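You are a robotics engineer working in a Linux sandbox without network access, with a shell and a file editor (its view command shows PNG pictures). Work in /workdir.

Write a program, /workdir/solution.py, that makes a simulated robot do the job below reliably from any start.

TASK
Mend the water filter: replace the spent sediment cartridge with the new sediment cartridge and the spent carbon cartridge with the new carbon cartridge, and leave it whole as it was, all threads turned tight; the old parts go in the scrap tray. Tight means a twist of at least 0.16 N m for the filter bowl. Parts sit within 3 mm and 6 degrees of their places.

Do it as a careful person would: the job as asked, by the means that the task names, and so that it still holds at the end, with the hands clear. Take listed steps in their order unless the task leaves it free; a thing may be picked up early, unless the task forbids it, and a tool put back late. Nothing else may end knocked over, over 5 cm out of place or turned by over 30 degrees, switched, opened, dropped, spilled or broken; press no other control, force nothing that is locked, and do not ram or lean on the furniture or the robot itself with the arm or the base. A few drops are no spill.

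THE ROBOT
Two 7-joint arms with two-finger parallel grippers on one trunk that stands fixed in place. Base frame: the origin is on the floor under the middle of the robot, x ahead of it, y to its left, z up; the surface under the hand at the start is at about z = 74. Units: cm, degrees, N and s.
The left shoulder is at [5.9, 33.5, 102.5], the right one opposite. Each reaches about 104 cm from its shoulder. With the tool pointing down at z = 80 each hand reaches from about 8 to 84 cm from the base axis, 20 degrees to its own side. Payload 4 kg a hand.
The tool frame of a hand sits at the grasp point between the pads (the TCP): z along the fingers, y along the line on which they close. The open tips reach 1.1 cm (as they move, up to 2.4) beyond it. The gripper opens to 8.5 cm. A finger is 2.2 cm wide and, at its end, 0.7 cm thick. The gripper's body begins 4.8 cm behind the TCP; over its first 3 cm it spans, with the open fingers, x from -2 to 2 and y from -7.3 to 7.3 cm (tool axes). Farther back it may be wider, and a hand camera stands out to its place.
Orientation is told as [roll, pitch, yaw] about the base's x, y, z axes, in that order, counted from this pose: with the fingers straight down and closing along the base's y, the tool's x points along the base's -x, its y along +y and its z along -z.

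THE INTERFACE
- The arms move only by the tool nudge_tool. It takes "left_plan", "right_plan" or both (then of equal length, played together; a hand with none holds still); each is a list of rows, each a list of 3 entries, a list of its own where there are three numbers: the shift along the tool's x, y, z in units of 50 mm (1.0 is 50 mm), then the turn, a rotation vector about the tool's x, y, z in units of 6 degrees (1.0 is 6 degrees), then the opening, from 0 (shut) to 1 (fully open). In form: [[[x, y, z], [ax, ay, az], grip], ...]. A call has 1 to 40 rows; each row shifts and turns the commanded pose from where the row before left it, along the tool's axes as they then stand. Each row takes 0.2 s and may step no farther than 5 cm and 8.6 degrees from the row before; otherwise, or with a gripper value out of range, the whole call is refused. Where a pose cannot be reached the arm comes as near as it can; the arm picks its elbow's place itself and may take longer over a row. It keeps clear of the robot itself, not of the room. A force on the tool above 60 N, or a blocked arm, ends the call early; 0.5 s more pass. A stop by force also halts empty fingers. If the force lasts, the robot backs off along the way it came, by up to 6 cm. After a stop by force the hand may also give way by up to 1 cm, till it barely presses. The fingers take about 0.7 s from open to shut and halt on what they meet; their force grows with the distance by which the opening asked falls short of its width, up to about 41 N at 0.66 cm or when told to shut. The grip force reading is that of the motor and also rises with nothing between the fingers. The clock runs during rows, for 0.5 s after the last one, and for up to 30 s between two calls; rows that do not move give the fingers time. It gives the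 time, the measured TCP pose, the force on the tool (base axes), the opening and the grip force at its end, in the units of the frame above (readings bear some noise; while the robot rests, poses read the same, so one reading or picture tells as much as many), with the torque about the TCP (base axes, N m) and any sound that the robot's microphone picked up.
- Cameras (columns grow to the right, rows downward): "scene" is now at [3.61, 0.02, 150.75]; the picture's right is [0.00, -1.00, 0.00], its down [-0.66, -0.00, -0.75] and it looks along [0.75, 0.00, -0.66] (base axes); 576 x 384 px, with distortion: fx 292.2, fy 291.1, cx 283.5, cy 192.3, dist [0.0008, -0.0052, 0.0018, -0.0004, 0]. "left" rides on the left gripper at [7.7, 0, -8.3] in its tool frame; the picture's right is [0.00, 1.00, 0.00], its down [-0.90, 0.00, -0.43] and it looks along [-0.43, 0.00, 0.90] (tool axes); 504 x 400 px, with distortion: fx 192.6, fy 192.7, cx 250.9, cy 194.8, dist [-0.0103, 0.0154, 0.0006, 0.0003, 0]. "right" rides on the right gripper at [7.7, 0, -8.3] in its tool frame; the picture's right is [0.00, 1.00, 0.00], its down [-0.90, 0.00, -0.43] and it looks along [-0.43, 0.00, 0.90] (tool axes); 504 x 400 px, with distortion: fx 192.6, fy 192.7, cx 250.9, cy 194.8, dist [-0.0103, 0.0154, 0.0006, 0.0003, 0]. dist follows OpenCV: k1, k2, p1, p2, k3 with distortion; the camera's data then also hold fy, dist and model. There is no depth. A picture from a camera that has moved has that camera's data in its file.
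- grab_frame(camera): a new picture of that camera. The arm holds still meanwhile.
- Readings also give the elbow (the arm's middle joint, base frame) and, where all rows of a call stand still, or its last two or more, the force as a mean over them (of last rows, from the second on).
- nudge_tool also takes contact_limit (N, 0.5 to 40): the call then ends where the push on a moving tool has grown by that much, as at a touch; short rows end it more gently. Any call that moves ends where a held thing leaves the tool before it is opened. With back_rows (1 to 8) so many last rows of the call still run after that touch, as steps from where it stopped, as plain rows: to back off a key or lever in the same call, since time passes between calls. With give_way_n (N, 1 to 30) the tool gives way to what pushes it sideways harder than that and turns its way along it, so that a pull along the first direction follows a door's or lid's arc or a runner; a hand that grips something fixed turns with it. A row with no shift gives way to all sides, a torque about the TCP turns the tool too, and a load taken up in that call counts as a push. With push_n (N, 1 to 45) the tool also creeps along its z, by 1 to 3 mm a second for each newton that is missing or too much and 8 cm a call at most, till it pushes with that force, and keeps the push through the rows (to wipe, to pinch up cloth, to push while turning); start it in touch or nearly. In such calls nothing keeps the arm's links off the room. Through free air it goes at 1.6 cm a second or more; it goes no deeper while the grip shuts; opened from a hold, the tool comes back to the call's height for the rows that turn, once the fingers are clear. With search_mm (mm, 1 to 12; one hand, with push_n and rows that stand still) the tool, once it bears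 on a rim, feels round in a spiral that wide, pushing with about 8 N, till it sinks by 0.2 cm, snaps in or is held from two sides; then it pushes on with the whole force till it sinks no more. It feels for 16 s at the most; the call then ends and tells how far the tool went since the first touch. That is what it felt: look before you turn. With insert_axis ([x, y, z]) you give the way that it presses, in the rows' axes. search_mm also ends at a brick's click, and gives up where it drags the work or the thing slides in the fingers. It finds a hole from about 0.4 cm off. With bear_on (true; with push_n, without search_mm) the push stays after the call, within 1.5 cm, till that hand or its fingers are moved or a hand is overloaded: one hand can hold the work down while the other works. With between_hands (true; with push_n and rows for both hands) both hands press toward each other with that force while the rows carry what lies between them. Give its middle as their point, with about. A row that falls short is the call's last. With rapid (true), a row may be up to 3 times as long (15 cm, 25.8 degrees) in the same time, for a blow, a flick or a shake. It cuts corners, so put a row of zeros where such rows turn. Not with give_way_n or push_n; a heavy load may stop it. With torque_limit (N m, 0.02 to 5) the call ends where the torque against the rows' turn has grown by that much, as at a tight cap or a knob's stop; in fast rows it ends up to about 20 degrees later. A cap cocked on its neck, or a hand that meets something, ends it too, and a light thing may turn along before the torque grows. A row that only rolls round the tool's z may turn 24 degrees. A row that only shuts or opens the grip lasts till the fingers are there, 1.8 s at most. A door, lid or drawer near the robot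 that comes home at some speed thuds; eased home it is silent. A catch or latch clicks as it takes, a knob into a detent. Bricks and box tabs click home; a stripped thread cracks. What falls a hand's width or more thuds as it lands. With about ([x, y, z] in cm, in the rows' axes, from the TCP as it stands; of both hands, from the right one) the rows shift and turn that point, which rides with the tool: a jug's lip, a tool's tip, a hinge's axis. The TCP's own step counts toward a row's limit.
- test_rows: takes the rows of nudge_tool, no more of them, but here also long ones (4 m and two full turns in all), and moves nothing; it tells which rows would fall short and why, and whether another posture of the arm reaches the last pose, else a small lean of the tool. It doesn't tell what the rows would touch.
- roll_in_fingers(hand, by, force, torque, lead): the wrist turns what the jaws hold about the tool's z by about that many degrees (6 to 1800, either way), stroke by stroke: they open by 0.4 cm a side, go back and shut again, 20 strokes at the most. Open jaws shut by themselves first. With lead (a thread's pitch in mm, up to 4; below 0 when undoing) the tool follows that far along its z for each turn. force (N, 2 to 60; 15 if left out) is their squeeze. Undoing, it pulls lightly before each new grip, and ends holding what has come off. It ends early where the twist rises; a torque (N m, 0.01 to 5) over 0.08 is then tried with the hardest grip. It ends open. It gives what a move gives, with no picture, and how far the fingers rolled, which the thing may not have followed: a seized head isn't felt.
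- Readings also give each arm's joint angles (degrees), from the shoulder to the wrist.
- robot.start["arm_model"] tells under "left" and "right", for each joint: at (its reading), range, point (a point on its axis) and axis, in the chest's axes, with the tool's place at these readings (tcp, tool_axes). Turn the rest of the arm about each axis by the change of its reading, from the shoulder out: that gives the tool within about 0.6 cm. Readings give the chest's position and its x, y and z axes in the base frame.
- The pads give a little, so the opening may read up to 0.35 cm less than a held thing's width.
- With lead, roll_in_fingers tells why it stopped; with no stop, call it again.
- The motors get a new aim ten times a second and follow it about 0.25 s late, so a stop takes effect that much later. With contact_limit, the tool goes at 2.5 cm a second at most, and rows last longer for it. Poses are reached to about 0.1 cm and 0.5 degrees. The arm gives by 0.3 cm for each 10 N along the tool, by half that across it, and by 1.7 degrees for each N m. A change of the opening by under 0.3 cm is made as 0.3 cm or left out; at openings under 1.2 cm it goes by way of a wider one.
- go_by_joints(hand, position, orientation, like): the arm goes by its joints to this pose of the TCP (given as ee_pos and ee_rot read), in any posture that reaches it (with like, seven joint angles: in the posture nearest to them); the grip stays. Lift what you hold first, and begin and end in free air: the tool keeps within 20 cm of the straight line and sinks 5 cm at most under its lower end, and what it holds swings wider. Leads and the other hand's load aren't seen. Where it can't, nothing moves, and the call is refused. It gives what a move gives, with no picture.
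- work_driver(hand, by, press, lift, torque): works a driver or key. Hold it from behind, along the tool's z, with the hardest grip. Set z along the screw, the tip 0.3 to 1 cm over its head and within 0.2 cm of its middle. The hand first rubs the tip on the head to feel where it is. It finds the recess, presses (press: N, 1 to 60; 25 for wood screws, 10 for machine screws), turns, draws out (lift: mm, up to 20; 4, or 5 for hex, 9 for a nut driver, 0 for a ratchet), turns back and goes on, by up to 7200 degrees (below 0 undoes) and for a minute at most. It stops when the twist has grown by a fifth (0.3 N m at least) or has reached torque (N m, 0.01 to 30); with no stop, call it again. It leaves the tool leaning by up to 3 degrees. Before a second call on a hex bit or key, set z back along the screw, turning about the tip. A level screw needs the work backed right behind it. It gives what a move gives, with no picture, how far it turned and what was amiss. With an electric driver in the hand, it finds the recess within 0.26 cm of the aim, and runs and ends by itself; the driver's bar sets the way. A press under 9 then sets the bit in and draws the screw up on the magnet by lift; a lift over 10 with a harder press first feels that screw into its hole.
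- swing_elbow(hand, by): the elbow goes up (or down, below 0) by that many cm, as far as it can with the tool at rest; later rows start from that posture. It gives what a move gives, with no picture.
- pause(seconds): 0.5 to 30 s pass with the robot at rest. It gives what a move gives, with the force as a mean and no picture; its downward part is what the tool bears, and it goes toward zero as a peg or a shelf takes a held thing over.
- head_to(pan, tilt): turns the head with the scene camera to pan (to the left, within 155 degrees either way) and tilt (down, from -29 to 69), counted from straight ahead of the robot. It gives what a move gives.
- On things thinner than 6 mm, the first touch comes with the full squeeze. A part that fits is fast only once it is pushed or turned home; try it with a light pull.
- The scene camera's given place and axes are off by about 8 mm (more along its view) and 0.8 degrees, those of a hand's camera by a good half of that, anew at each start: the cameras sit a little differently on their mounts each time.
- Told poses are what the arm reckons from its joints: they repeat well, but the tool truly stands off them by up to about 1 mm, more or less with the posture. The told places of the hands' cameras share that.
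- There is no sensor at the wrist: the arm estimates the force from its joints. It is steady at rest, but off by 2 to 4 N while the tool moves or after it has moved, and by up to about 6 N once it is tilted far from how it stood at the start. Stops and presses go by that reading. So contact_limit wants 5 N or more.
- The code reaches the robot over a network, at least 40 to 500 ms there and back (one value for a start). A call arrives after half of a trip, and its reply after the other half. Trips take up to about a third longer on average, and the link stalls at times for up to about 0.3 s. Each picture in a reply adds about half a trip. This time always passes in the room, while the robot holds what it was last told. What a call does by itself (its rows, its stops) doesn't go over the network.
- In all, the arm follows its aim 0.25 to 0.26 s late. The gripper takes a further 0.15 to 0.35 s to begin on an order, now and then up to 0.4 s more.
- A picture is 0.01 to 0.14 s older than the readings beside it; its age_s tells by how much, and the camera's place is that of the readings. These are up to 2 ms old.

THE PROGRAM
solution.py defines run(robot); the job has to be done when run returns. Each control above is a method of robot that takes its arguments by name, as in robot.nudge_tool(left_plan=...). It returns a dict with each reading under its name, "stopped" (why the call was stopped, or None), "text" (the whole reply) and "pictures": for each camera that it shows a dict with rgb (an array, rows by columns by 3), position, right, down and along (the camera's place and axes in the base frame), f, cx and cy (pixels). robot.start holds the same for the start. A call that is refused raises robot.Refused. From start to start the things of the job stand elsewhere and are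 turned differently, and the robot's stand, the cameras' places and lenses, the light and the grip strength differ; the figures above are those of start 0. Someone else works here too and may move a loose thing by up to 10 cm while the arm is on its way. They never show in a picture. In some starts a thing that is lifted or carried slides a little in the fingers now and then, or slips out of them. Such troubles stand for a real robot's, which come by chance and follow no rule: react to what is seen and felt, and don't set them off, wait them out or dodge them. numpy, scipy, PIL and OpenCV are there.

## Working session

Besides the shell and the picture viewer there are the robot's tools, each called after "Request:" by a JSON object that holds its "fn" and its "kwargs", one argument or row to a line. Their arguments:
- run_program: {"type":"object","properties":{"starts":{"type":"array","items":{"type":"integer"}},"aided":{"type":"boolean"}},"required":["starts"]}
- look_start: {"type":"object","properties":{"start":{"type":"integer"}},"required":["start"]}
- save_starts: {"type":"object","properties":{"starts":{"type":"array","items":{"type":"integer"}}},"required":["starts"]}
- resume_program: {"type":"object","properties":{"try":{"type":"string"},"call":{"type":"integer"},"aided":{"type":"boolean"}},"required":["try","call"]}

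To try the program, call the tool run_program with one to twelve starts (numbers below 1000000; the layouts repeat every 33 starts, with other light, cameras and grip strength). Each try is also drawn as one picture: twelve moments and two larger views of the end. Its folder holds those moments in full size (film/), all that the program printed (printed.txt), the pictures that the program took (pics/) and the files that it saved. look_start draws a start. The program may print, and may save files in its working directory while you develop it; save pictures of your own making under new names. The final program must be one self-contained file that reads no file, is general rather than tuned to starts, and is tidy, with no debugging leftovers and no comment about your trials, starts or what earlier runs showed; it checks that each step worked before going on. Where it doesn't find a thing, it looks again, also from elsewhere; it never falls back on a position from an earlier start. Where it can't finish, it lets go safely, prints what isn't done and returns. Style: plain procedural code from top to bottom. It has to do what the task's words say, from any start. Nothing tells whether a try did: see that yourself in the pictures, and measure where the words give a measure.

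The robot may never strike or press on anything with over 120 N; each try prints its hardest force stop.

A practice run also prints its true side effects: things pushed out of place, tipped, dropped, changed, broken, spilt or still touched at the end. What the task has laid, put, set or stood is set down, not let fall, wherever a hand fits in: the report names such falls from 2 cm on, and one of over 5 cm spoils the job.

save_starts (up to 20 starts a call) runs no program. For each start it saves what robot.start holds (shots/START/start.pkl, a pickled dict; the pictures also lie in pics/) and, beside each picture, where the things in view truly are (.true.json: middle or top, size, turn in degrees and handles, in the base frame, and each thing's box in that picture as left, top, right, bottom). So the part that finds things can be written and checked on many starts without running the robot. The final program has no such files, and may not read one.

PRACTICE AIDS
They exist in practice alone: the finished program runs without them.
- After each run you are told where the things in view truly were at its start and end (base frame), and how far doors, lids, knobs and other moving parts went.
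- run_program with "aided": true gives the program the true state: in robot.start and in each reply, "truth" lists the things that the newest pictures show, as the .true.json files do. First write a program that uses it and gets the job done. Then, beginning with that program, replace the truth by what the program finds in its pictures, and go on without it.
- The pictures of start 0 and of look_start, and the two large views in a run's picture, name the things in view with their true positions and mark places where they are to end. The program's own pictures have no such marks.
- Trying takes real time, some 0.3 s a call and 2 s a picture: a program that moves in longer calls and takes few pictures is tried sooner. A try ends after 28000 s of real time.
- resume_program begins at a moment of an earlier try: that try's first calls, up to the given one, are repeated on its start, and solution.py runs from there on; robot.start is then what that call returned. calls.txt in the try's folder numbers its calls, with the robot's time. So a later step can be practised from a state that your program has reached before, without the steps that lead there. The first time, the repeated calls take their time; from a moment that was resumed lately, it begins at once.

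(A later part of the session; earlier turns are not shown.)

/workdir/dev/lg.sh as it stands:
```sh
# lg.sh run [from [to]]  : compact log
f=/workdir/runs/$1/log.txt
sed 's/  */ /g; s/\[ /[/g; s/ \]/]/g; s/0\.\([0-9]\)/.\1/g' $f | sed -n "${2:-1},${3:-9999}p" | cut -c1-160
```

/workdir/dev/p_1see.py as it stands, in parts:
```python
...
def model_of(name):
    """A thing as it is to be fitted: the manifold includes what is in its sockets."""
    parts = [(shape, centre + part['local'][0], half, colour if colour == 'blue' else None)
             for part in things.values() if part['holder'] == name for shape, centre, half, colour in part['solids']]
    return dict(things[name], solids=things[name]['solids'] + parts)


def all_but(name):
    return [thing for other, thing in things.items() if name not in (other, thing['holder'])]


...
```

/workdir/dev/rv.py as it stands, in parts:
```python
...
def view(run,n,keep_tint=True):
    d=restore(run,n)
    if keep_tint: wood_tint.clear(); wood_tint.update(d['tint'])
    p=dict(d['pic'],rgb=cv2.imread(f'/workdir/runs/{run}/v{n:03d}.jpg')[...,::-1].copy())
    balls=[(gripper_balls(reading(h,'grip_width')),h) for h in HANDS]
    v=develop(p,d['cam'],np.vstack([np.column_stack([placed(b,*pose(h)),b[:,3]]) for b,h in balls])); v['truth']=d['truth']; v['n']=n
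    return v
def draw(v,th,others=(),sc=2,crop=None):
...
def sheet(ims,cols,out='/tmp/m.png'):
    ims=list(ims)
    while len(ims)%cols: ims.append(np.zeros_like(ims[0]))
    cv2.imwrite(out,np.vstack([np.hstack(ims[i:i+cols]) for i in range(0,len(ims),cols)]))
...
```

```bash
cd /workdir/dev; sh lg.sh 015_start7 | grep -v SEARCH | sed -n '14,200p' | cut -c1-135
```

```text
[50|85] plan left c.0 slant-0 lean0 y0 o6.4 r10 [56.45 15.73 84.7] post[55. 55. 56. 0.]
[55|91] v16 l manifold .97 n155 d[-.03 .07 0.] err [.02 -.04 0.] tilt 0/0
[60|97] v17 l manifold .95 n154 d[-.01 .01 0.] err [.01 -.03 0.] tilt 0/0
[61|101] at [.05 .04 .04] [1.4, 45.9, -31.1, 83.1, 26.0, 58.6, 36.7]
[69|119] borne .08 [810, 1090]
[77|139] borne .02 [530, 1090]
[85|159] borne .09 [250, 1090]
[93|179] borne .00 [-34, 1090]
[100|194] ## 194 s: put the sediment bowl down (table)
[101|194] v18 HAND True was [.08 -0. 6.13] 0 now [-.01 -0. 6.27] 0 true [.1 .01 6.21] 0
[104|197] v19 HAND True was [-.01 -0. 6.27] 0 now [-.06 .02 6.26] 0 true [.07 .02 6.19] 0
[104|197] drop left c1.0 slant0 lean0 y0 o5.3 r15 [5.06 32.95 8.26] post[45. 38. 59. 0.] [48.3, 8.8, 16.1]
[105|206] stop: stopped in row 16 (left hand): the force [5.07, 32.98, 8.19] F [.4, .0, .2] Tz .08 w 4.16 20
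[105|206] feel short -.07
[108|210] v20 l sediment bowl .86 n87 d[.01 -.02 -.02] err [.05 .08 -.11] tilt 0/0
[108|210] ## 210 s: take the spent sediment cartridge
[108|210] plan left c1.1 slant45 lean45 y0 o5.4 r11 [56.83 16.82 85.5] post[60. 79. -47. -40.]
[111|217] v21 l manifold .94 n85 d[-.15 -.12 0.] err [-.14 -.15 0.] tilt 0/0
[114|221] v22 l manifold .94 n94 d[-.15 -.18 0.] err [-.15 -.21 0.] tilt 0/0
[118|228] at [-.09 -.05 .01] [-26.8, 66.2, -51.9, 72.1, 3.4, 68.9, -76.2]
[121|234] ## 234 s: put the spent sediment down (tray)
[122|234] v23 HAND True was [1.09 0. 2.53] 45 now [1.07 .02 2.48] 45 true [1.23 .04 2.45] 45
[125|239] v24 HAND True was [1.07 .02 2.48] 45 now [1.21 -.02 2.39] 45 true [1.12 .03 2.44] 45
[125|239] v24 l tray .77 n26 d[.37 .15 0.] err [.39 .11 0.] tilt 0/None
[128|242] drop left c3.3 slant45 lean45 y0 o4.1 r15 [7.08 36.31 76.78] post[62. 63. -124. 53.] [59.1, 77.6, -116.7]
[129|250] stop: stopped in row 15 (left hand): the force [7.03, 36.33, 76.94] F [-.2, -.5, -3.1] Tz .1 w 3.04 20
[129|250] feel short .16
[132|254] v25 l spent sediment .98 n58 d[.72 -.15 .01] err [.2 .05 .21] tilt 90/90
[132|254] ## 254 s: take the new sediment cartridge
[132|254] plan left c2.1 slant45 lean45 y-0 o5.4 r15 [5.73 -11.68 76.6] post[50. 37. -138. 89.]
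[135|260] v26 l new sediment 1.00 n58 d[.16 -.07 0.] err [.28 -.1 0.] tilt 90/90
[139|267] v27 l new sediment 1.00 n58 d[-.07 .01 0.] err [.21 -.09 0.] tilt 90/90
[140|270] at [-.02 .01 -.08] [46.7, 59.2, -25.1, 96.0, 99.6, 55.3, -136.7]
[143|276] ## 276 s: put the new sediment down (socket)
[144|276] v28 HAND True was [1.11 0. 2.58] 45 now [1.1 .01 2.47] 44 true [.9 .04 2.46] 45
[147|284] v29 HAND False was [1.1 .01 2.47] 44 now [1.1 .01 2.47] 44 true [1.05 -.01 2.5] 44
[147|284] v29 l manifold .95 n120 d[.08 -.01 0.] err [-.07 -.22 0.] tilt 0/0
[148|286] drop left c1.0 slant44 lean44 y-0 o4.1 r11 [56.23 16.54 85.44] post[48. 54. -48. -60.] [12.7, 45.6, -113.9]
[150|290] v30 HAND False was [1.1 .01 2.47] 44 now [1.1 .01 2.47] 44 true [1.08 0. 2.48] 44
[150|290] v30 l manifold .92 n93 d[.01 -.07 0.] err [-.06 -.29 0.] tilt 0/0
[153|296] stop: stopped in row 11 (left hand): the force [56.25, 16.57, 85.46] F [2.4, 2.1, 1.0] Tz -.15 w 3.08 13
[153|296] feel short .02
[156|299] v31 l new sediment .88 n50 d[-.08 .66 .23] err [-.12 .4 .23] tilt 0/0
[156|299] ## 299 s: look at the new sediment
[162|309] v33 l manifold .93 n256 d[.11 .3 0.] err [.05 .01 0.] tilt 0/0
[162|309] v33 l new sediment .82 n90 d[.03 -.06 .18] err [.08 -.01 .18] tilt 1/0
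[162|309] ## 309 s: take the sediment bowl
[162|309] plan left c.0 slant-0 lean0 y-0 o6.7 r15 [5.06 32.98 8.01] post[45. 38. 29. 1.]
[165|313] v34 l sediment bowl .93 n87 d[-.09 .01 0.] err [-.04 .09 -.11] tilt 0/0
[169|320] v35 l sediment bowl .87 n87 d[.07 -.04 0.] err [.03 .06 -.11] tilt 0/0
[173|327] at [.04 -.01 -.04] [-38.4, 6.4, -69.1, 104.5, 63.8, 65.4, -24.3]
[176|333] ## 333 s: put the sediment bowl down (socket)
[177|333] v36 HAND True was [-.02 0. 6.05] -0 now [-.02 .05 6.09] -0 true [.11 .1 6.02] 1
[180|336] v37 HAND True was [-.02 .05 6.09] -0 now [0. .03 5.95] -0 true [-.13 .07 6.02] -1
[180|336] v37 l manifold .94 n124 d[.02 .01 0.] err [.07 .02 0.] tilt 0/0
[182|339] drop left c.0 slant-0 lean0 y0 o5.3 r9 [56.46 15.9 85.65] post[55. 55. -12. 0.] [46.8, 82.7, -44.7]
[184|343] v38 HAND True was [0. .03 5.95] -0 now [.01 .06 5.92] -0 true [-.06 .1 6.02] -1
[184|343] v38 l manifold .97 n116 d[-.08 -.03 0.] err [-0. -.02 0.] tilt 0/0
[186|348] stop: stopped in row 13 (left hand): the force [56.5, 15.86, 85.58] F [.2, .3, -.3] Tz .1 w 4.21 13
[186|348] feel short -.04
[189|350] v39 l sediment bowl .92 n84 d[-.03 -.01 -.38] err [-.09 0. -.2] tilt 1/0
[189|350] ## 350 s: tighten the sediment bowl
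[189|350] plan left c.0 slant-0 lean0 y0 o6.4 r9 [56.41 15.83 85.8] post[56. 56. -49. 0.]
[192|353] v40 l manifold .92 n158 d[.07 0. 0.] err [.06 -.01 0.] tilt 0/0
[195|357] v41 l manifold .90 n131 d[-.04 0. 0.] err [.03 -.01 0.] tilt 0/0
[196|361] at [-.03 -.03 0.] [-9.4, 53.5, -55.4, 82.0, 45.0, 68.6, -81.6]
[201|377] stop: [56.46, 15.87, 85.63] F [3.3, 2.5, -1.7] Tz .17 w 4.28 35
[204|381] borne .05 [276, 1090]
[209|395] stop: [56.41, 15.84, 85.45] F [-.9, -.3, -.9] Tz .11 w 4.28 29
[212|399] borne .05 [504, 1090]
[217|414] stop: [56.37, 15.81, 85.28] F [-2.0, .3, 1.7] Tz -.07 w 4.23 34
[220|418] borne .04 [772, 1090]
[225|436] stop: [56.39, 15.82, 85.03] F [-1.9, .1, .7] Tz -.01 w 4.16 34
[228|440] borne .03 [1040, 1090]
[233|458] stop: stopped in row 39 (left hand): the torqu [56.4, 15.74, 85.02] F [.7, -2.1, -1.7] Tz .22 w 4.21 40
[236|462] borne .08 [1076, 1090]
[238|468] stop: stopped in row 9 (left hand): the torque [56.36, 15.77, 85.02] F [1.6, .3, -.4] Tz -.36 w 4.16 40
[241|472] borne .30 [1083, 1090]
[243|473] v42 l manifold .90 n124 d[-.1 -.06 0.] err [-.07 -.07 0.] tilt 0/0
[243|473] v42 l sediment bowl .78 n87 d[.02 -.02 -.11] err [-.05 -.05 -.13] tilt 0/0
[243|473] ## 473 s: unscrew the carbon bowl
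[243|473] plan left c.0 slant-0 lean0 y0 o6.4 r10 [53.72 5.09 84.7] post[57. 57. -91. 0.]
[246|477] v43 l manifold .90 n143 d[-.02 -.02 0.] err [-.09 -.1 0.] tilt 0/0
[249|481] v44 l manifold .92 n135 d[0. -.01 0.] err [-.09 -.1 0.] tilt 0/0
[250|485] at [-.06 -.03 .02] [63.0, 59.7, 69.4, 81.3, -56.0, 77.1, -51.6]
[258|502] borne .05 [1090, 866]
[266|522] borne .09 [1090, 582]
[274|542] borne .00 [1090, 298]
[282|563] borne .06 [1090, 14]
[289|579] ## 579 s: put the carbon bowl down (table)
[290|579] v45 HAND True was [.08 0. 6.15] 0 now [-.1 .02 6.26] 0 true [-.06 .01 6.21] -1
[293|582] v46 HAND True was [-.1 .02 6.26] 0 now [-.12 .05 6.27] -0 true [.01 -.01 6.18] 0
[294|583] drop left c1.4 slant-0 lean0 y0 o5.3 r15 [5.13 33.01 8.27] post[45. 38. 22. -0.] [43.0, 76.3, -16.7]
[295|592] stop: stopped in row 16 (left hand): the force [5.24, 32.97, 8.19] F [.3, -.3, -1.6] Tz .17 w 4.21 20
[295|592] feel short -.08
[298|596] v47 l carbon bowl .94 n87 d[-.11 .11 -.11] err [-.11 .14 -.2] tilt 1/0
[298|596] ## 596 s: take the spent carbon cartridge
[298|596] plan left c1.1 slant45 lean45 y0 o5.4 r11 [52.71 4.63 85.5] post[46. 47. 47. 69.]
[301|604] v48 l manifold .86 n97 d[.24 .04 0.] err [.15 -.06 0.] tilt 0/0
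[305|609] v49 l manifold .85 n109 d[.04 .04 0.] err [.19 -.02 0.] tilt 0/0
[309|616] at [-.02 -0. 0.] [2.0, 58.6, -57.3, 103.3, 95.1, 87.0, 41.0]
[312|621] ## 621 s: put the spent carbon down (tray)
[313|621] v50 HAND True was [1.06 -0. 2.63] 45 now [1.05 -.02 2.57] 45 true [1.21 -.03 2.48] 45
[316|630] v51 HAND True was [1.05 -.02 2.57] 45 now [1.13 -.04 2.54] 45 true [1.01 .04 2.45] 46
[316|630] v51 l tray .66 n29 d[-.44 .35 0.] err [-.42 .31 0.] tilt 0/None
[317|631] drop left c5.8 slant45 lean45 y-7 o4.1 r14 [65.77 36.88 77.11] post[66. 80. -119. 41.] [62.9, 102.1, -114.4]
[318|640] stop: stopped in row 14 (left hand): the force [65.88, 36.88, 77.27] F [-.2, -1.0, -1.8] Tz .11 w 3.08 19
[318|640] feel short .17
[321|644] v52 l spent carbon .75 n58 d[-.07 -.04 -.03] err [.06 .12 .32] tilt 89/90
[321|644] ## 644 s: take the new carbon cartridge
[321|644] plan right c2.3 slant45 lean45 y-0 o5.4 r15 [56.44 -26.64 76.6] post[61. 79. 144. -35.]
[326|652] v53 r new carbon .98 n58 d[0. .03 0.] err [.05 -.09 0.] tilt 90/90
[331|661] v54 r new carbon .98 n58 d[-.03 -.03 0.] err [.02 -.11 0.] tilt 90/90
[333|666] at [.03 .02 -.03] [49.6, 72.3, 48.4, 71.4, -7.2, 7.7, -114.2]
[336|671] ## 671 s: put the new carbon down (socket)
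[337|671] v55 HAND True was [1.09 0. 2.62] 45 now [1.1 0. 2.64] 45 true [1.03 .02 2.67] 45
[340|676] v56 HAND True was [1.1 0. 2.64] 45 now [1.2 .01 2.61] 44 true [1.05 .07 2.66] 45
[340|676] v56 r manifold .96 n114 d[-.12 -.09 0.] err [.07 -.11 0.] tilt 0/0
[341|677] drop right c1.0 slant44 lean44 y0 o4.1 r11 [53.61 4.1 85.61] post[46. 34. 52. 86.] [-73.9, 49.0, -72.3]
[343|682] v57 HAND True was [1.2 .01 2.61] 44 now [1.2 .01 2.59] 44 true [1.07 .01 2.64] 45
[343|682] v57 r manifold .94 n97 d[0. .17 0.] err [.07 .06 0.] tilt 0/0
[347|687] stop: stopped in row 3 (right hand): the force [53.63, 4.26, 87.0] F [-.2, 1.1, .4] Tz -.11 w 3.08 13
[349|689] stop: stopped in row 2 (right hand): the force [53.59, 4.36, 87.08] F [2.4, .3, .0] Tz .06 w 3.08 13
[349|689] feel short 1.49
[351|690] v58 HAND True was [1.2 .01 2.59] 44 now [1.25 .01 2.64] 45 true [1.11 .04 2.61] 45
[351|690] v58 r manifold .94 n98 d[.01 .02 0.] err [.08 .08 0.] tilt 0/0
[355|695] stop: stopped in row 3 (right hand): the force [53.81, 4.78, 87.3] F [.9, 1.3, 2.2] Tz .0 w 3.08 13
[357|697] stop: stopped in row 2 (right hand): the force [53.69, 4.73, 87.26] F [1.5, .4, .7] Tz -.04 w 3.08 13
[357|697] feel short 1.60
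[359|698] v59 HAND True was [1.25 .01 2.64] 45 now [1.19 -.02 2.55] 45 true [1.1 -.1 2.58] 46
[359|698] v59 r manifold .95 n96 d[-.02 -.02 0.] err [.06 .06 0.] tilt 0/0
[363|706] stop: stopped in row 13 (right hand): the forc [53.49, 3.98, 85.49] F [2.1, 1.2, 2.0] Tz .13 w 3.08 13
[363|706] feel short -.06
[366|709] v60 r new carbon .84 n43 d[-.08 -.33 -.04] err [-.05 -.2 -.04] tilt 1/180
[366|709] ## 709 s: take the carbon bowl
[366|709] plan left c.0 slant-0 lean1 y-0 o6.7 r15 [5.1 33.03 79.92] post[46. 38. -121. 1.]
[371|716] v61 l carbon bowl .72 n85 d[.14 -.12 0.] err [.03 .02 -.2] tilt 1/0
[374|722] v62 l carbon bowl .69 n85 d[.21 -.34 0.] err [.23 -.32 -.2] tilt 1/0
[378|729] at [0. 0. -.02] [-21.8, 43.2, -34.5, 104.1, 34.3, 44.2, -15.8]
[381|736] ## 736 s: put the carbon bowl down (socket)
[382|736] v63 HAND True was [.03 -0. 6.07] 0 now [.33 .01 5.93] -0 true [.41 .01 5.92] -1
[385|740] v64 HAND True was [.33 .01 5.93] -0 now [.35 .05 5.96] -0 true [.51 -.07 5.93] 1
[385|740] v64 l manifold .95 n110 d[-.11 -.09 0.] err [-.05 -.03 0.] tilt 0/0
[388|743] drop left c.0 slant-0 lean0 y0 o5.3 r9 [53.7 4.75 85.66] post[58. 59. -121. 0.] [32.2, 77.2, -142.6]
[390|747] v65 HAND True was [.35 .05 5.96] -0 now [.29 .05 6.04] -0 true [.33 -.02 5.94] -1
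[390|747] v65 l manifold .96 n97 d[.03 -.06 0.] err [-.02 -.08 0.] tilt 0/0
[394|754] stop: stopped in row 13 (left hand): the force [53.71, 4.68, 85.42] F [.6, -1.9, -1.8] Tz .1 w 4.39 13
[394|754] feel short -.31
[397|757] v66 l carbon bowl .76 n86 d[-.03 -.02 -.37] err [.06 -.08 -.19] tilt 0/0
[397|757] ## 757 s: tighten the carbon bowl
[397|757] plan left c.0 slant-0 lean0 y0 o6.4 r9 [53.78 5.07 85.8] post[58. 59. -121. 0.]
[400|760] v67 l manifold .84 n143 d[-.05 .02 0.] err [-.07 -.06 0.] tilt 0/0
[405|765] v68 l manifold .88 n138 d[.03 -0. 0.] err [-.05 -.06 0.] tilt 0/0
[406|769] at [-.01 -.02 .05] [8.2, 5.6, -43.3, 78.0, 35.9, 65.4, -145.7]
[410|781] stop: [53.85, 5.11, 85.62] F [1.2, .6, .5] Tz .15 w 4.21 39
[413|786] borne .01 [1090, 308]
[418|800] stop: [53.73, 5.15, 85.42] F [-2.4, 2.9, -1.4] Tz .17 w 4.23 29
[421|804] borne .08 [1090, 536]
[426|819] stop: [53.76, 5.2, 85.22] F [-2.1, 2.8, -.3] Tz .28 w 4.16 34
[429|823] borne .16 [1090, 804]
[434|839] stop: [53.7, 5.18, 85.04] F [-1.1, 1.9, 1.9] Tz -.03 w 4.28 30
[435|848] stop: stopped in row 25 (left hand): the torqu [53.73, 5.17, 85.03] F [-.8, .3, -.8] Tz .18 w 4.28 40
[438|852] borne .03 [1090, 1063]
[440|856] stop: stopped in row 3 (left hand): the torque [53.74, 5.18, 85.04] F [-.5, -.6, -.7] Tz .37 w 4.28 22
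[443|860] borne .01 [1090, 1065]
[445|867] stop: [53.85, 5.27, 85.01] F [3.5, -.7, -2.1] Tz .48 w 4.23 20
[448|872] borne .31 [1090, 1084]
[450|873] v69 l manifold .94 n126 d[-.1 .01 0.] err [-.14 -.05 0.] tilt 0/0
[450|873] v69 l carbon bowl .86 n87 d[.01 .04 -.12] err [-.02 .05 -.14] tilt 0/0
[450|873] ## 873 s: look the work over
[453|877] v70 s leaflet .68 n112 d[0. -0. 0.] 
[453|877] v70 s manifold .80 n164 d[.2 -.07 0.] err [.06 -.12 0.] tilt 0/0
[453|877] v70 s tray .97 n80 d[.7 .39 0.] err [.28 .7 0.] tilt 0/None
[453|877] v70 s spent sediment .80 n60 d[.29 .59 0.] err [.29 .64 .21] tilt 90/90
[453|877] v70 s spent carbon .77 n60 d[-.08 .33 0.] err [-.01 .45 .32] tilt 89/90
```

```bash
cd /workdir/dev; sed -i 's|s/0\\.\\(\[0-9\]\\)/.\\1/g|s/\\b0\\.\\([0-9]\\)/.\\1/g|' lg.sh; cat lg.sh; sh lg.sh 015_start28 | grep -n "##" | cut -c1-80; sh lg.sh 015_start28 | awk -F'[|\\]]' '$2>400' | grep -v "SEARCH" | awk '/tighten/{f=1} f' | head -40 | cut -c1-130
```

```text
# lg.sh run [from [to]]  : compact log
f=/workdir/runs/$1/log.txt
sed 's/  */ /g; s/\[ /[/g; s/ \]/]/g; s/\b0\.\([0-9]\)/.\1/g' $f | sed -n "${2:-1},${3:-9999}p" | cut -c1-160
6:[6|8] ## 8 s: find the filter
21:[30|45] ## 45 s: look at the tray
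23:[36|54] ## 54 s: look at the new sediment
27:[44|65] ## 65 s: look at the new carbon
29:[50|73] ## 73 s: unscrew the sediment bowl
38:[98|169] ## 169 s: put the sediment bowl down (table)
45:[109|187] ## 187 s: take the spent sediment cartridge
50:[124|213] ## 213 s: put the spent sediment down (tray)
58:[134|234] ## 234 s: take the new sediment cartridge
66:[149|256] ## 256 s: put the new sediment down (socket)
88:[178|295] ## 295 s: take the sediment bowl
93:[193|322] ## 322 s: put the sediment bowl down (socket)
103:[205|336] ## 336 s: tighten the sediment bowl
1245:[3070|4149] ## the fingers missed the sediment bowl
1252:[3074|4154] ## 4154 s: tighten the sediment bowl
2445:[6056|8067] ## 8067 s: unscrew the carbon bowl
2454:[6107|8172] ## 8172 s: put the carbon bowl down (table)
2461:[6116|8187] ## 8187 s: take the spent carbon cartridge
2466:[6129|8221] ## 8221 s: put the spent carbon down (tray)
2476:[6140|8244] ## 8244 s: take the new carbon cartridge
2481:[6153|8265] ## 8265 s: put the new carbon down (socket)
2501:[6181|8299] ## 8299 s: take the carbon bowl
2506:[6191|8318] ## 8318 s: put the carbon bowl down (socket)
2516:[6203|8334] ## 8334 s: tighten the carbon bowl
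3368:[8343|11187] ## 11187 s: look the work over
[3074|4154] ## 4154 s: tighten the sediment bowl
[3074|4154] plan left c0.1 slant-0 lean0 y0 o6.4 r10 [53.85 -1.27 84.7] post[61. 62. -96. -0.]
[3077|4158] v43 l manifold .95 n161 d[.05 .01 0.] err [.06 .06 0.] tilt 0/0
[3082|4163] v44 l manifold .90 n131 d[-.06 -.01 0.] err [0. .05 0.] tilt 0/0
[3086|4169] at [.02 .04 .01] [48.0, 49.5, 25.5, 71.0, -21.4, 64.3, -81.1]
[3091|4174] stop: stopped in row 3 (left hand): the torque [53.87, -1.36, 84.67] F [-.4, .0, .3] Tz -.19 w 4.28 40
[3094|4178] borne .16 [1192, 1090]
[3096|4181] stop: stopped in row 3 (left hand): the torque [53.91, -1.39, 84.7] F [.5, .5, .7] Tz -.19 w 4.28 40
[3099|4185] borne .25 [1193, 1090]
[3101|4188] stop: stopped in row 3 (left hand): the torque [53.94, -1.43, 84.72] F [1.2, -.2, 1.0] Tz -.06 w 4.28 40
[3104|4192] borne .22 [1194, 1090]
[3106|4199] stop: stopped in row 13 (left hand): the torqu [53.86, -1.37, 84.75] F [-.3, 2.0, .7] Tz .01 w 4.16 40
[3109|4202] borne .03 [1204, 1090]
[3111|4205] stop: stopped in row 2 (left hand): the torque [53.86, -1.34, 84.75] F [-.1, 1.1, .5] Tz -.12 w 4.16 40
[3114|4208] borne .19 [1205, 1090]
[3116|4211] stop: stopped in row 3 (left hand): the torque [53.86, -1.33, 84.77] F [1.0, 1.3, .1] Tz -.08 w 4.16 40
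[3119|4215] borne .12 [1205, 1090]
[3121|4218] stop: stopped in row 3 (left hand): the torque [53.86, -1.33, 84.78] F [.8, 1.0, .5] Tz -.01 w 4.16 40
[3124|4222] borne .09 [1206, 1090]
[3126|4225] stop: stopped in row 3 (left hand): the torque [53.85, -1.32, 84.78] F [.4, .8, .1] Tz .02 w 4.16 40
[3129|4228] borne .11 [1206, 1090]
[3131|4232] stop: stopped in row 3 (left hand): the torque [53.85, -1.31, 84.79] F [.8, .9, .0] Tz -.01 w 4.16 40
[3134|4235] borne .08 [1206, 1090]
[3136|4238] stop: stopped in row 3 (left hand): the torque [53.85, -1.31, 84.79] F [.7, 1.1, -.1] Tz .04 w 4.16 40
[3139|4242] borne .05 [1206, 1090]
[3141|4245] stop: stopped in row 3 (left hand): the torque [53.84, -1.3, 84.8] F [1.0, .8, -.1] Tz .09 w 4.16 40
[3144|4248] borne .02 [1207, 1090]
[3146|4251] stop: stopped in row 3 (left hand): the torque [53.82, -1.32, 84.81] F [1.1, .4, .5] Tz .07 w 4.16 40
[3149|4255] borne .02 [1207, 1090]
[3151|4258] stop: stopped in row 3 (left hand): the torque [53.82, -1.31, 84.81] F [1.1, .3, .6] Tz .04 w 4.16 40
[3154|4261] borne .02 [1207, 1090]
[3156|4264] stop: stopped in row 3 (left hand): the torque [53.82, -1.31, 84.82] F [1.6, -.1, 1.3] Tz .08 w 4.16 40
[3159|4268] borne .03 [1207, 1090]
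[3161|4271] stop: stopped in row 3 (left hand): the torque [53.82, -1.31, 84.83] F [1.7, -.1, 1.0] Tz .05 w 4.16 40
[3164|4274] borne .03 [1207, 1090]
[3166|4277] stop: stopped in row 3 (left hand): the torque [53.81, -1.3, 84.84] F [1.7, -.6, 1.2] Tz .05 w 4.16 40
[3169|4281] borne .04 [1207, 1090]
[3171|4284] stop: stopped in row 3 (left hand): the torque [53.81, -1.3, 84.84] F [2.0, -.7, 1.4] Tz .07 w 4.16 40
[3174|4287] borne .00 [1207, 1090]
[3176|4290] stop: stopped in row 3 (left hand): the torque [53.81, -1.3, 84.85] F [1.9, -.4, 1.4] Tz .1 w 4.16 40
```

```bash
cd /workdir/dev; sh lg.sh 015_start4 | awk '/take the new sediment/{f=1} f' | head -52 | cut -c1-130 | grep -v "stop:"; echo ....; sh lg.sh 015_start4 | awk '/put the carbon bowl down \(socket/{f=1} f' | head -22 | cut -c1-130
```

```text
[135|228] ## 228 s: take the new sediment cartridge
[135|228] plan right c2.5 slant55 lean35 y-0 o5.4 r15 [56.98 -33.3 76.77] post[39. 28. -150. 99.]
[140|237] v26 r new sediment 1.00 n58 d[.01 -.02 0.] err [-.05 .08 0.] tilt 90/90
[142|242] v27 r new sediment 1.00 n58 d[0. -.05 0.] err [-.04 .03 0.] tilt 90/90
[144|246] at [-.01 -.02 0.] [-45.3, 54.6, -41.2, 117.0, -44.9, -2.4, 108.0]
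[147|252] ## 252 s: put the new sediment down (socket)
[148|252] v28 HAND True was [1.25 -0. 2.43] 55 now [1.24 -.05 1.98] 54 true [1.14 0. 2.43] 56
[151|257] v29 HAND False was [1.24 -.05 1.98] 54 now [1.24 -.05 1.98] 54 true [1.21 .06 2.51] 54
[151|257] v29 r manifold 1.00 n40 d[-.06 .27 0.] err [-.03 .14 0.] tilt 0/0
[153|260] drop right c1.7 slant54 lean54 y0 o4.1 r11 [52.65 9.29 85.07] post[48. 46. -40. -91.] [38.8, 22.7, 84.3]
[155|264] v30 HAND False was [1.24 -.05 1.98] 54 now [1.24 -.05 1.98] 54 true [1.15 .04 2.48] 54
[155|264] v30 r manifold .81 n85 d[-.01 .3 0.] err [.01 .17 0.] tilt 0/0
[158|268] feel short 2.03
[160|269] v31 HAND False was [1.24 -.05 1.98] 54 now [1.24 -.05 1.98] 54 true [1.11 -.03 2.45] 54
[160|269] v31 r manifold .68 n91 d[.01 .29 0.] err [.03 .16 0.] tilt 0/0
[166|276] feel short 2.02
[168|276] v32 HAND False was [1.24 -.05 1.98] 54 now [1.24 -.05 1.98] 54 true [1.1 -.06 2.5] 53
[168|276] v32 r manifold .81 n80 d[-0. -0. 0.] err [.03 .16 0.] tilt 0/0
[174|283] feel short 1.65
[176|285] v33 HAND False was [1.24 -.05 1.98] 54 now [1.24 -.05 1.98] 54 true [1.21 -.02 2.51] 53
[176|285] v33 r manifold .69 n95 d[-.02 -.02 0.] err [.02 .14 0.] tilt 0/0
[180|291] feel short 2.00
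[182|291] v34 HAND False was [1.24 -.05 1.98] 54 now [1.24 -.05 1.98] 54 true [1.17 -.04 2.4] 53
[182|291] v34 r manifold .69 n88 d[.02 .01 0.] err [.03 .14 0.] tilt 0/0
[186|296] feel short 1.84
[188|297] v35 HAND False was [1.24 -.05 1.98] 54 now [1.24 -.05 1.98] 54 true [1.2 .04 2.37] 52
[188|297] v35 r manifold .68 n96 d[-0. -.01 0.] err [.01 .13 0.] tilt 0/0
[192|302] feel short 1.94
[194|303] v36 HAND False was [1.24 -.05 1.98] 54 now [1.24 -.05 1.98] 54 true [1.17 -.01 2.42] 51
[194|303] v36 r manifold .86 n78 d[.01 .04 0.] err [.02 .17 0.] tilt 0/0
[198|308] feel short 2.01
[200|309] v37 HAND False was [1.24 -.05 1.98] 54 now [1.24 -.05 1.98] 54 true [1.19 -.04 2.4] 52
[200|309] v37 r manifold .70 n105 d[-.02 -.01 0.] err [-0. .12 0.] tilt 0/0
[204|314] feel short 1.95
[206|315] v38 HAND False was [1.24 -.05 1.98] 54 now [1.24 -.05 1.98] 54 true [1.18 -.02 2.45] 53
[206|315] v38 r manifold .74 n84 d[.04 .04 0.] err [.03 .16 0.] tilt 0/0
....
[503|828] ## 828 s: put the carbon bowl down (socket)
[504|828] v80 HAND True was [-.03 -0. 6.1] -0 now [-0. .06 6.51] 12 true [-.03 .05 6.07] -0
[508|832] v81 HAND True was [-0. .06 6.51] 12 now [.04 .07 6.63] 11 true [.14 -.26 6.1] 1
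[508|832] v81 r manifold .99 n90 d[.02 .06 0.] err [-.01 .15 0.] tilt 0/0
[509|835] drop right c0.3 slant11 lean12 y1 o5.3 r9 [55.27 -2.46 86.21] post[61. 65. 81. 13.] [-55.0, 94.2, -58.0]
[511|838] v82 HAND True was [.04 .07 6.63] 11 now [.06 .08 6.47] 11 true [.01 -.3 6.12] 1
[511|838] v82 r manifold .82 n67 d[-.01 -.01 0.] err [-.03 .14 0.] tilt 0/0
[515|844] stop: stopped in row 12 (right hand): the forc [55.28, -2.46, 85.89] F [-2.7, .6, -.3] Tz .05 w 4.2 13
[515|844] feel short -.17
[518|847] v83 r carbon bowl .84 n79 d[-.01 .02 -1.3] err [-.09 .07 -.02] tilt 0/0
[518|847] ## 847 s: look at the carbon bowl
[524|854] v85 r manifold .91 n217 d[-.01 -.04 0.] err [-.02 .11 0.] tilt 0/0
[524|854] v85 r carbon bowl .76 n174 d[-.01 .1 -1.4] err [-.08 .12 -.12] tilt 0/0
[524|854] v85 r SEARCH carbon bowl .44 [78.74 -13.28 75.75] err [22.97 -7.34 -5.91] tilt 70/0
[530|861] v87 r manifold .91 n222 d[-.01 -.02 0.] err [-.03 .09 0.] tilt 0/0
[530|861] v87 r carbon bowl .80 n172 d[.01 .09 -1.4] err [-.08 .1 -.12] tilt 0/0
[530|861] v87 r SEARCH carbon bowl .06 [80.02 6.68 77.75] err [26.02 1.96 -7.04] tilt 75/0
[536|871] v89 r SEARCH carbon bowl .13 [46.61 1.85 76.52] err [-11.24 -5.61 -8.05] tilt 77/0
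[542|878] v91 r SEARCH carbon bowl .16 [79.27 -10.88 75.26] err [24.16 -14.23 -8.3] tilt 87/0
[548|887] v93 r manifold .88 n208 d[.05 -.04 0.] err [.01 .05 0.] tilt 0/0
[548|887] v93 r carbon bowl .86 n73 d[.05 .02 -1.42] err [-.03 .03 -.14] tilt 0/0
[548|887] v93 r SEARCH carbon bowl .66 [85.23 -15.28 78.67] err [25.95 -13.26 -5.91] tilt 75/0
```

```bash
cd /workdir/dev
cat > a2.py <<'E'
exec(open('rv.py').read())
ims=[]
for run,n,name in [('015_start4',28,'new sediment'),('015_start4',30,'new sediment'),('015_start4',80,'carbon bowl'),('015_start7',30,'manifold'),('015_start7',57,'manifold'),('015_start7',38,'sediment bowl')]:
    v=view(run,n); im=draw(v,model_of(name),all_but(name),sc=2); ims.append(im[0:660,180:820])
sheet(ims,3)
E
python a2.py
```

```text
(no output)
```

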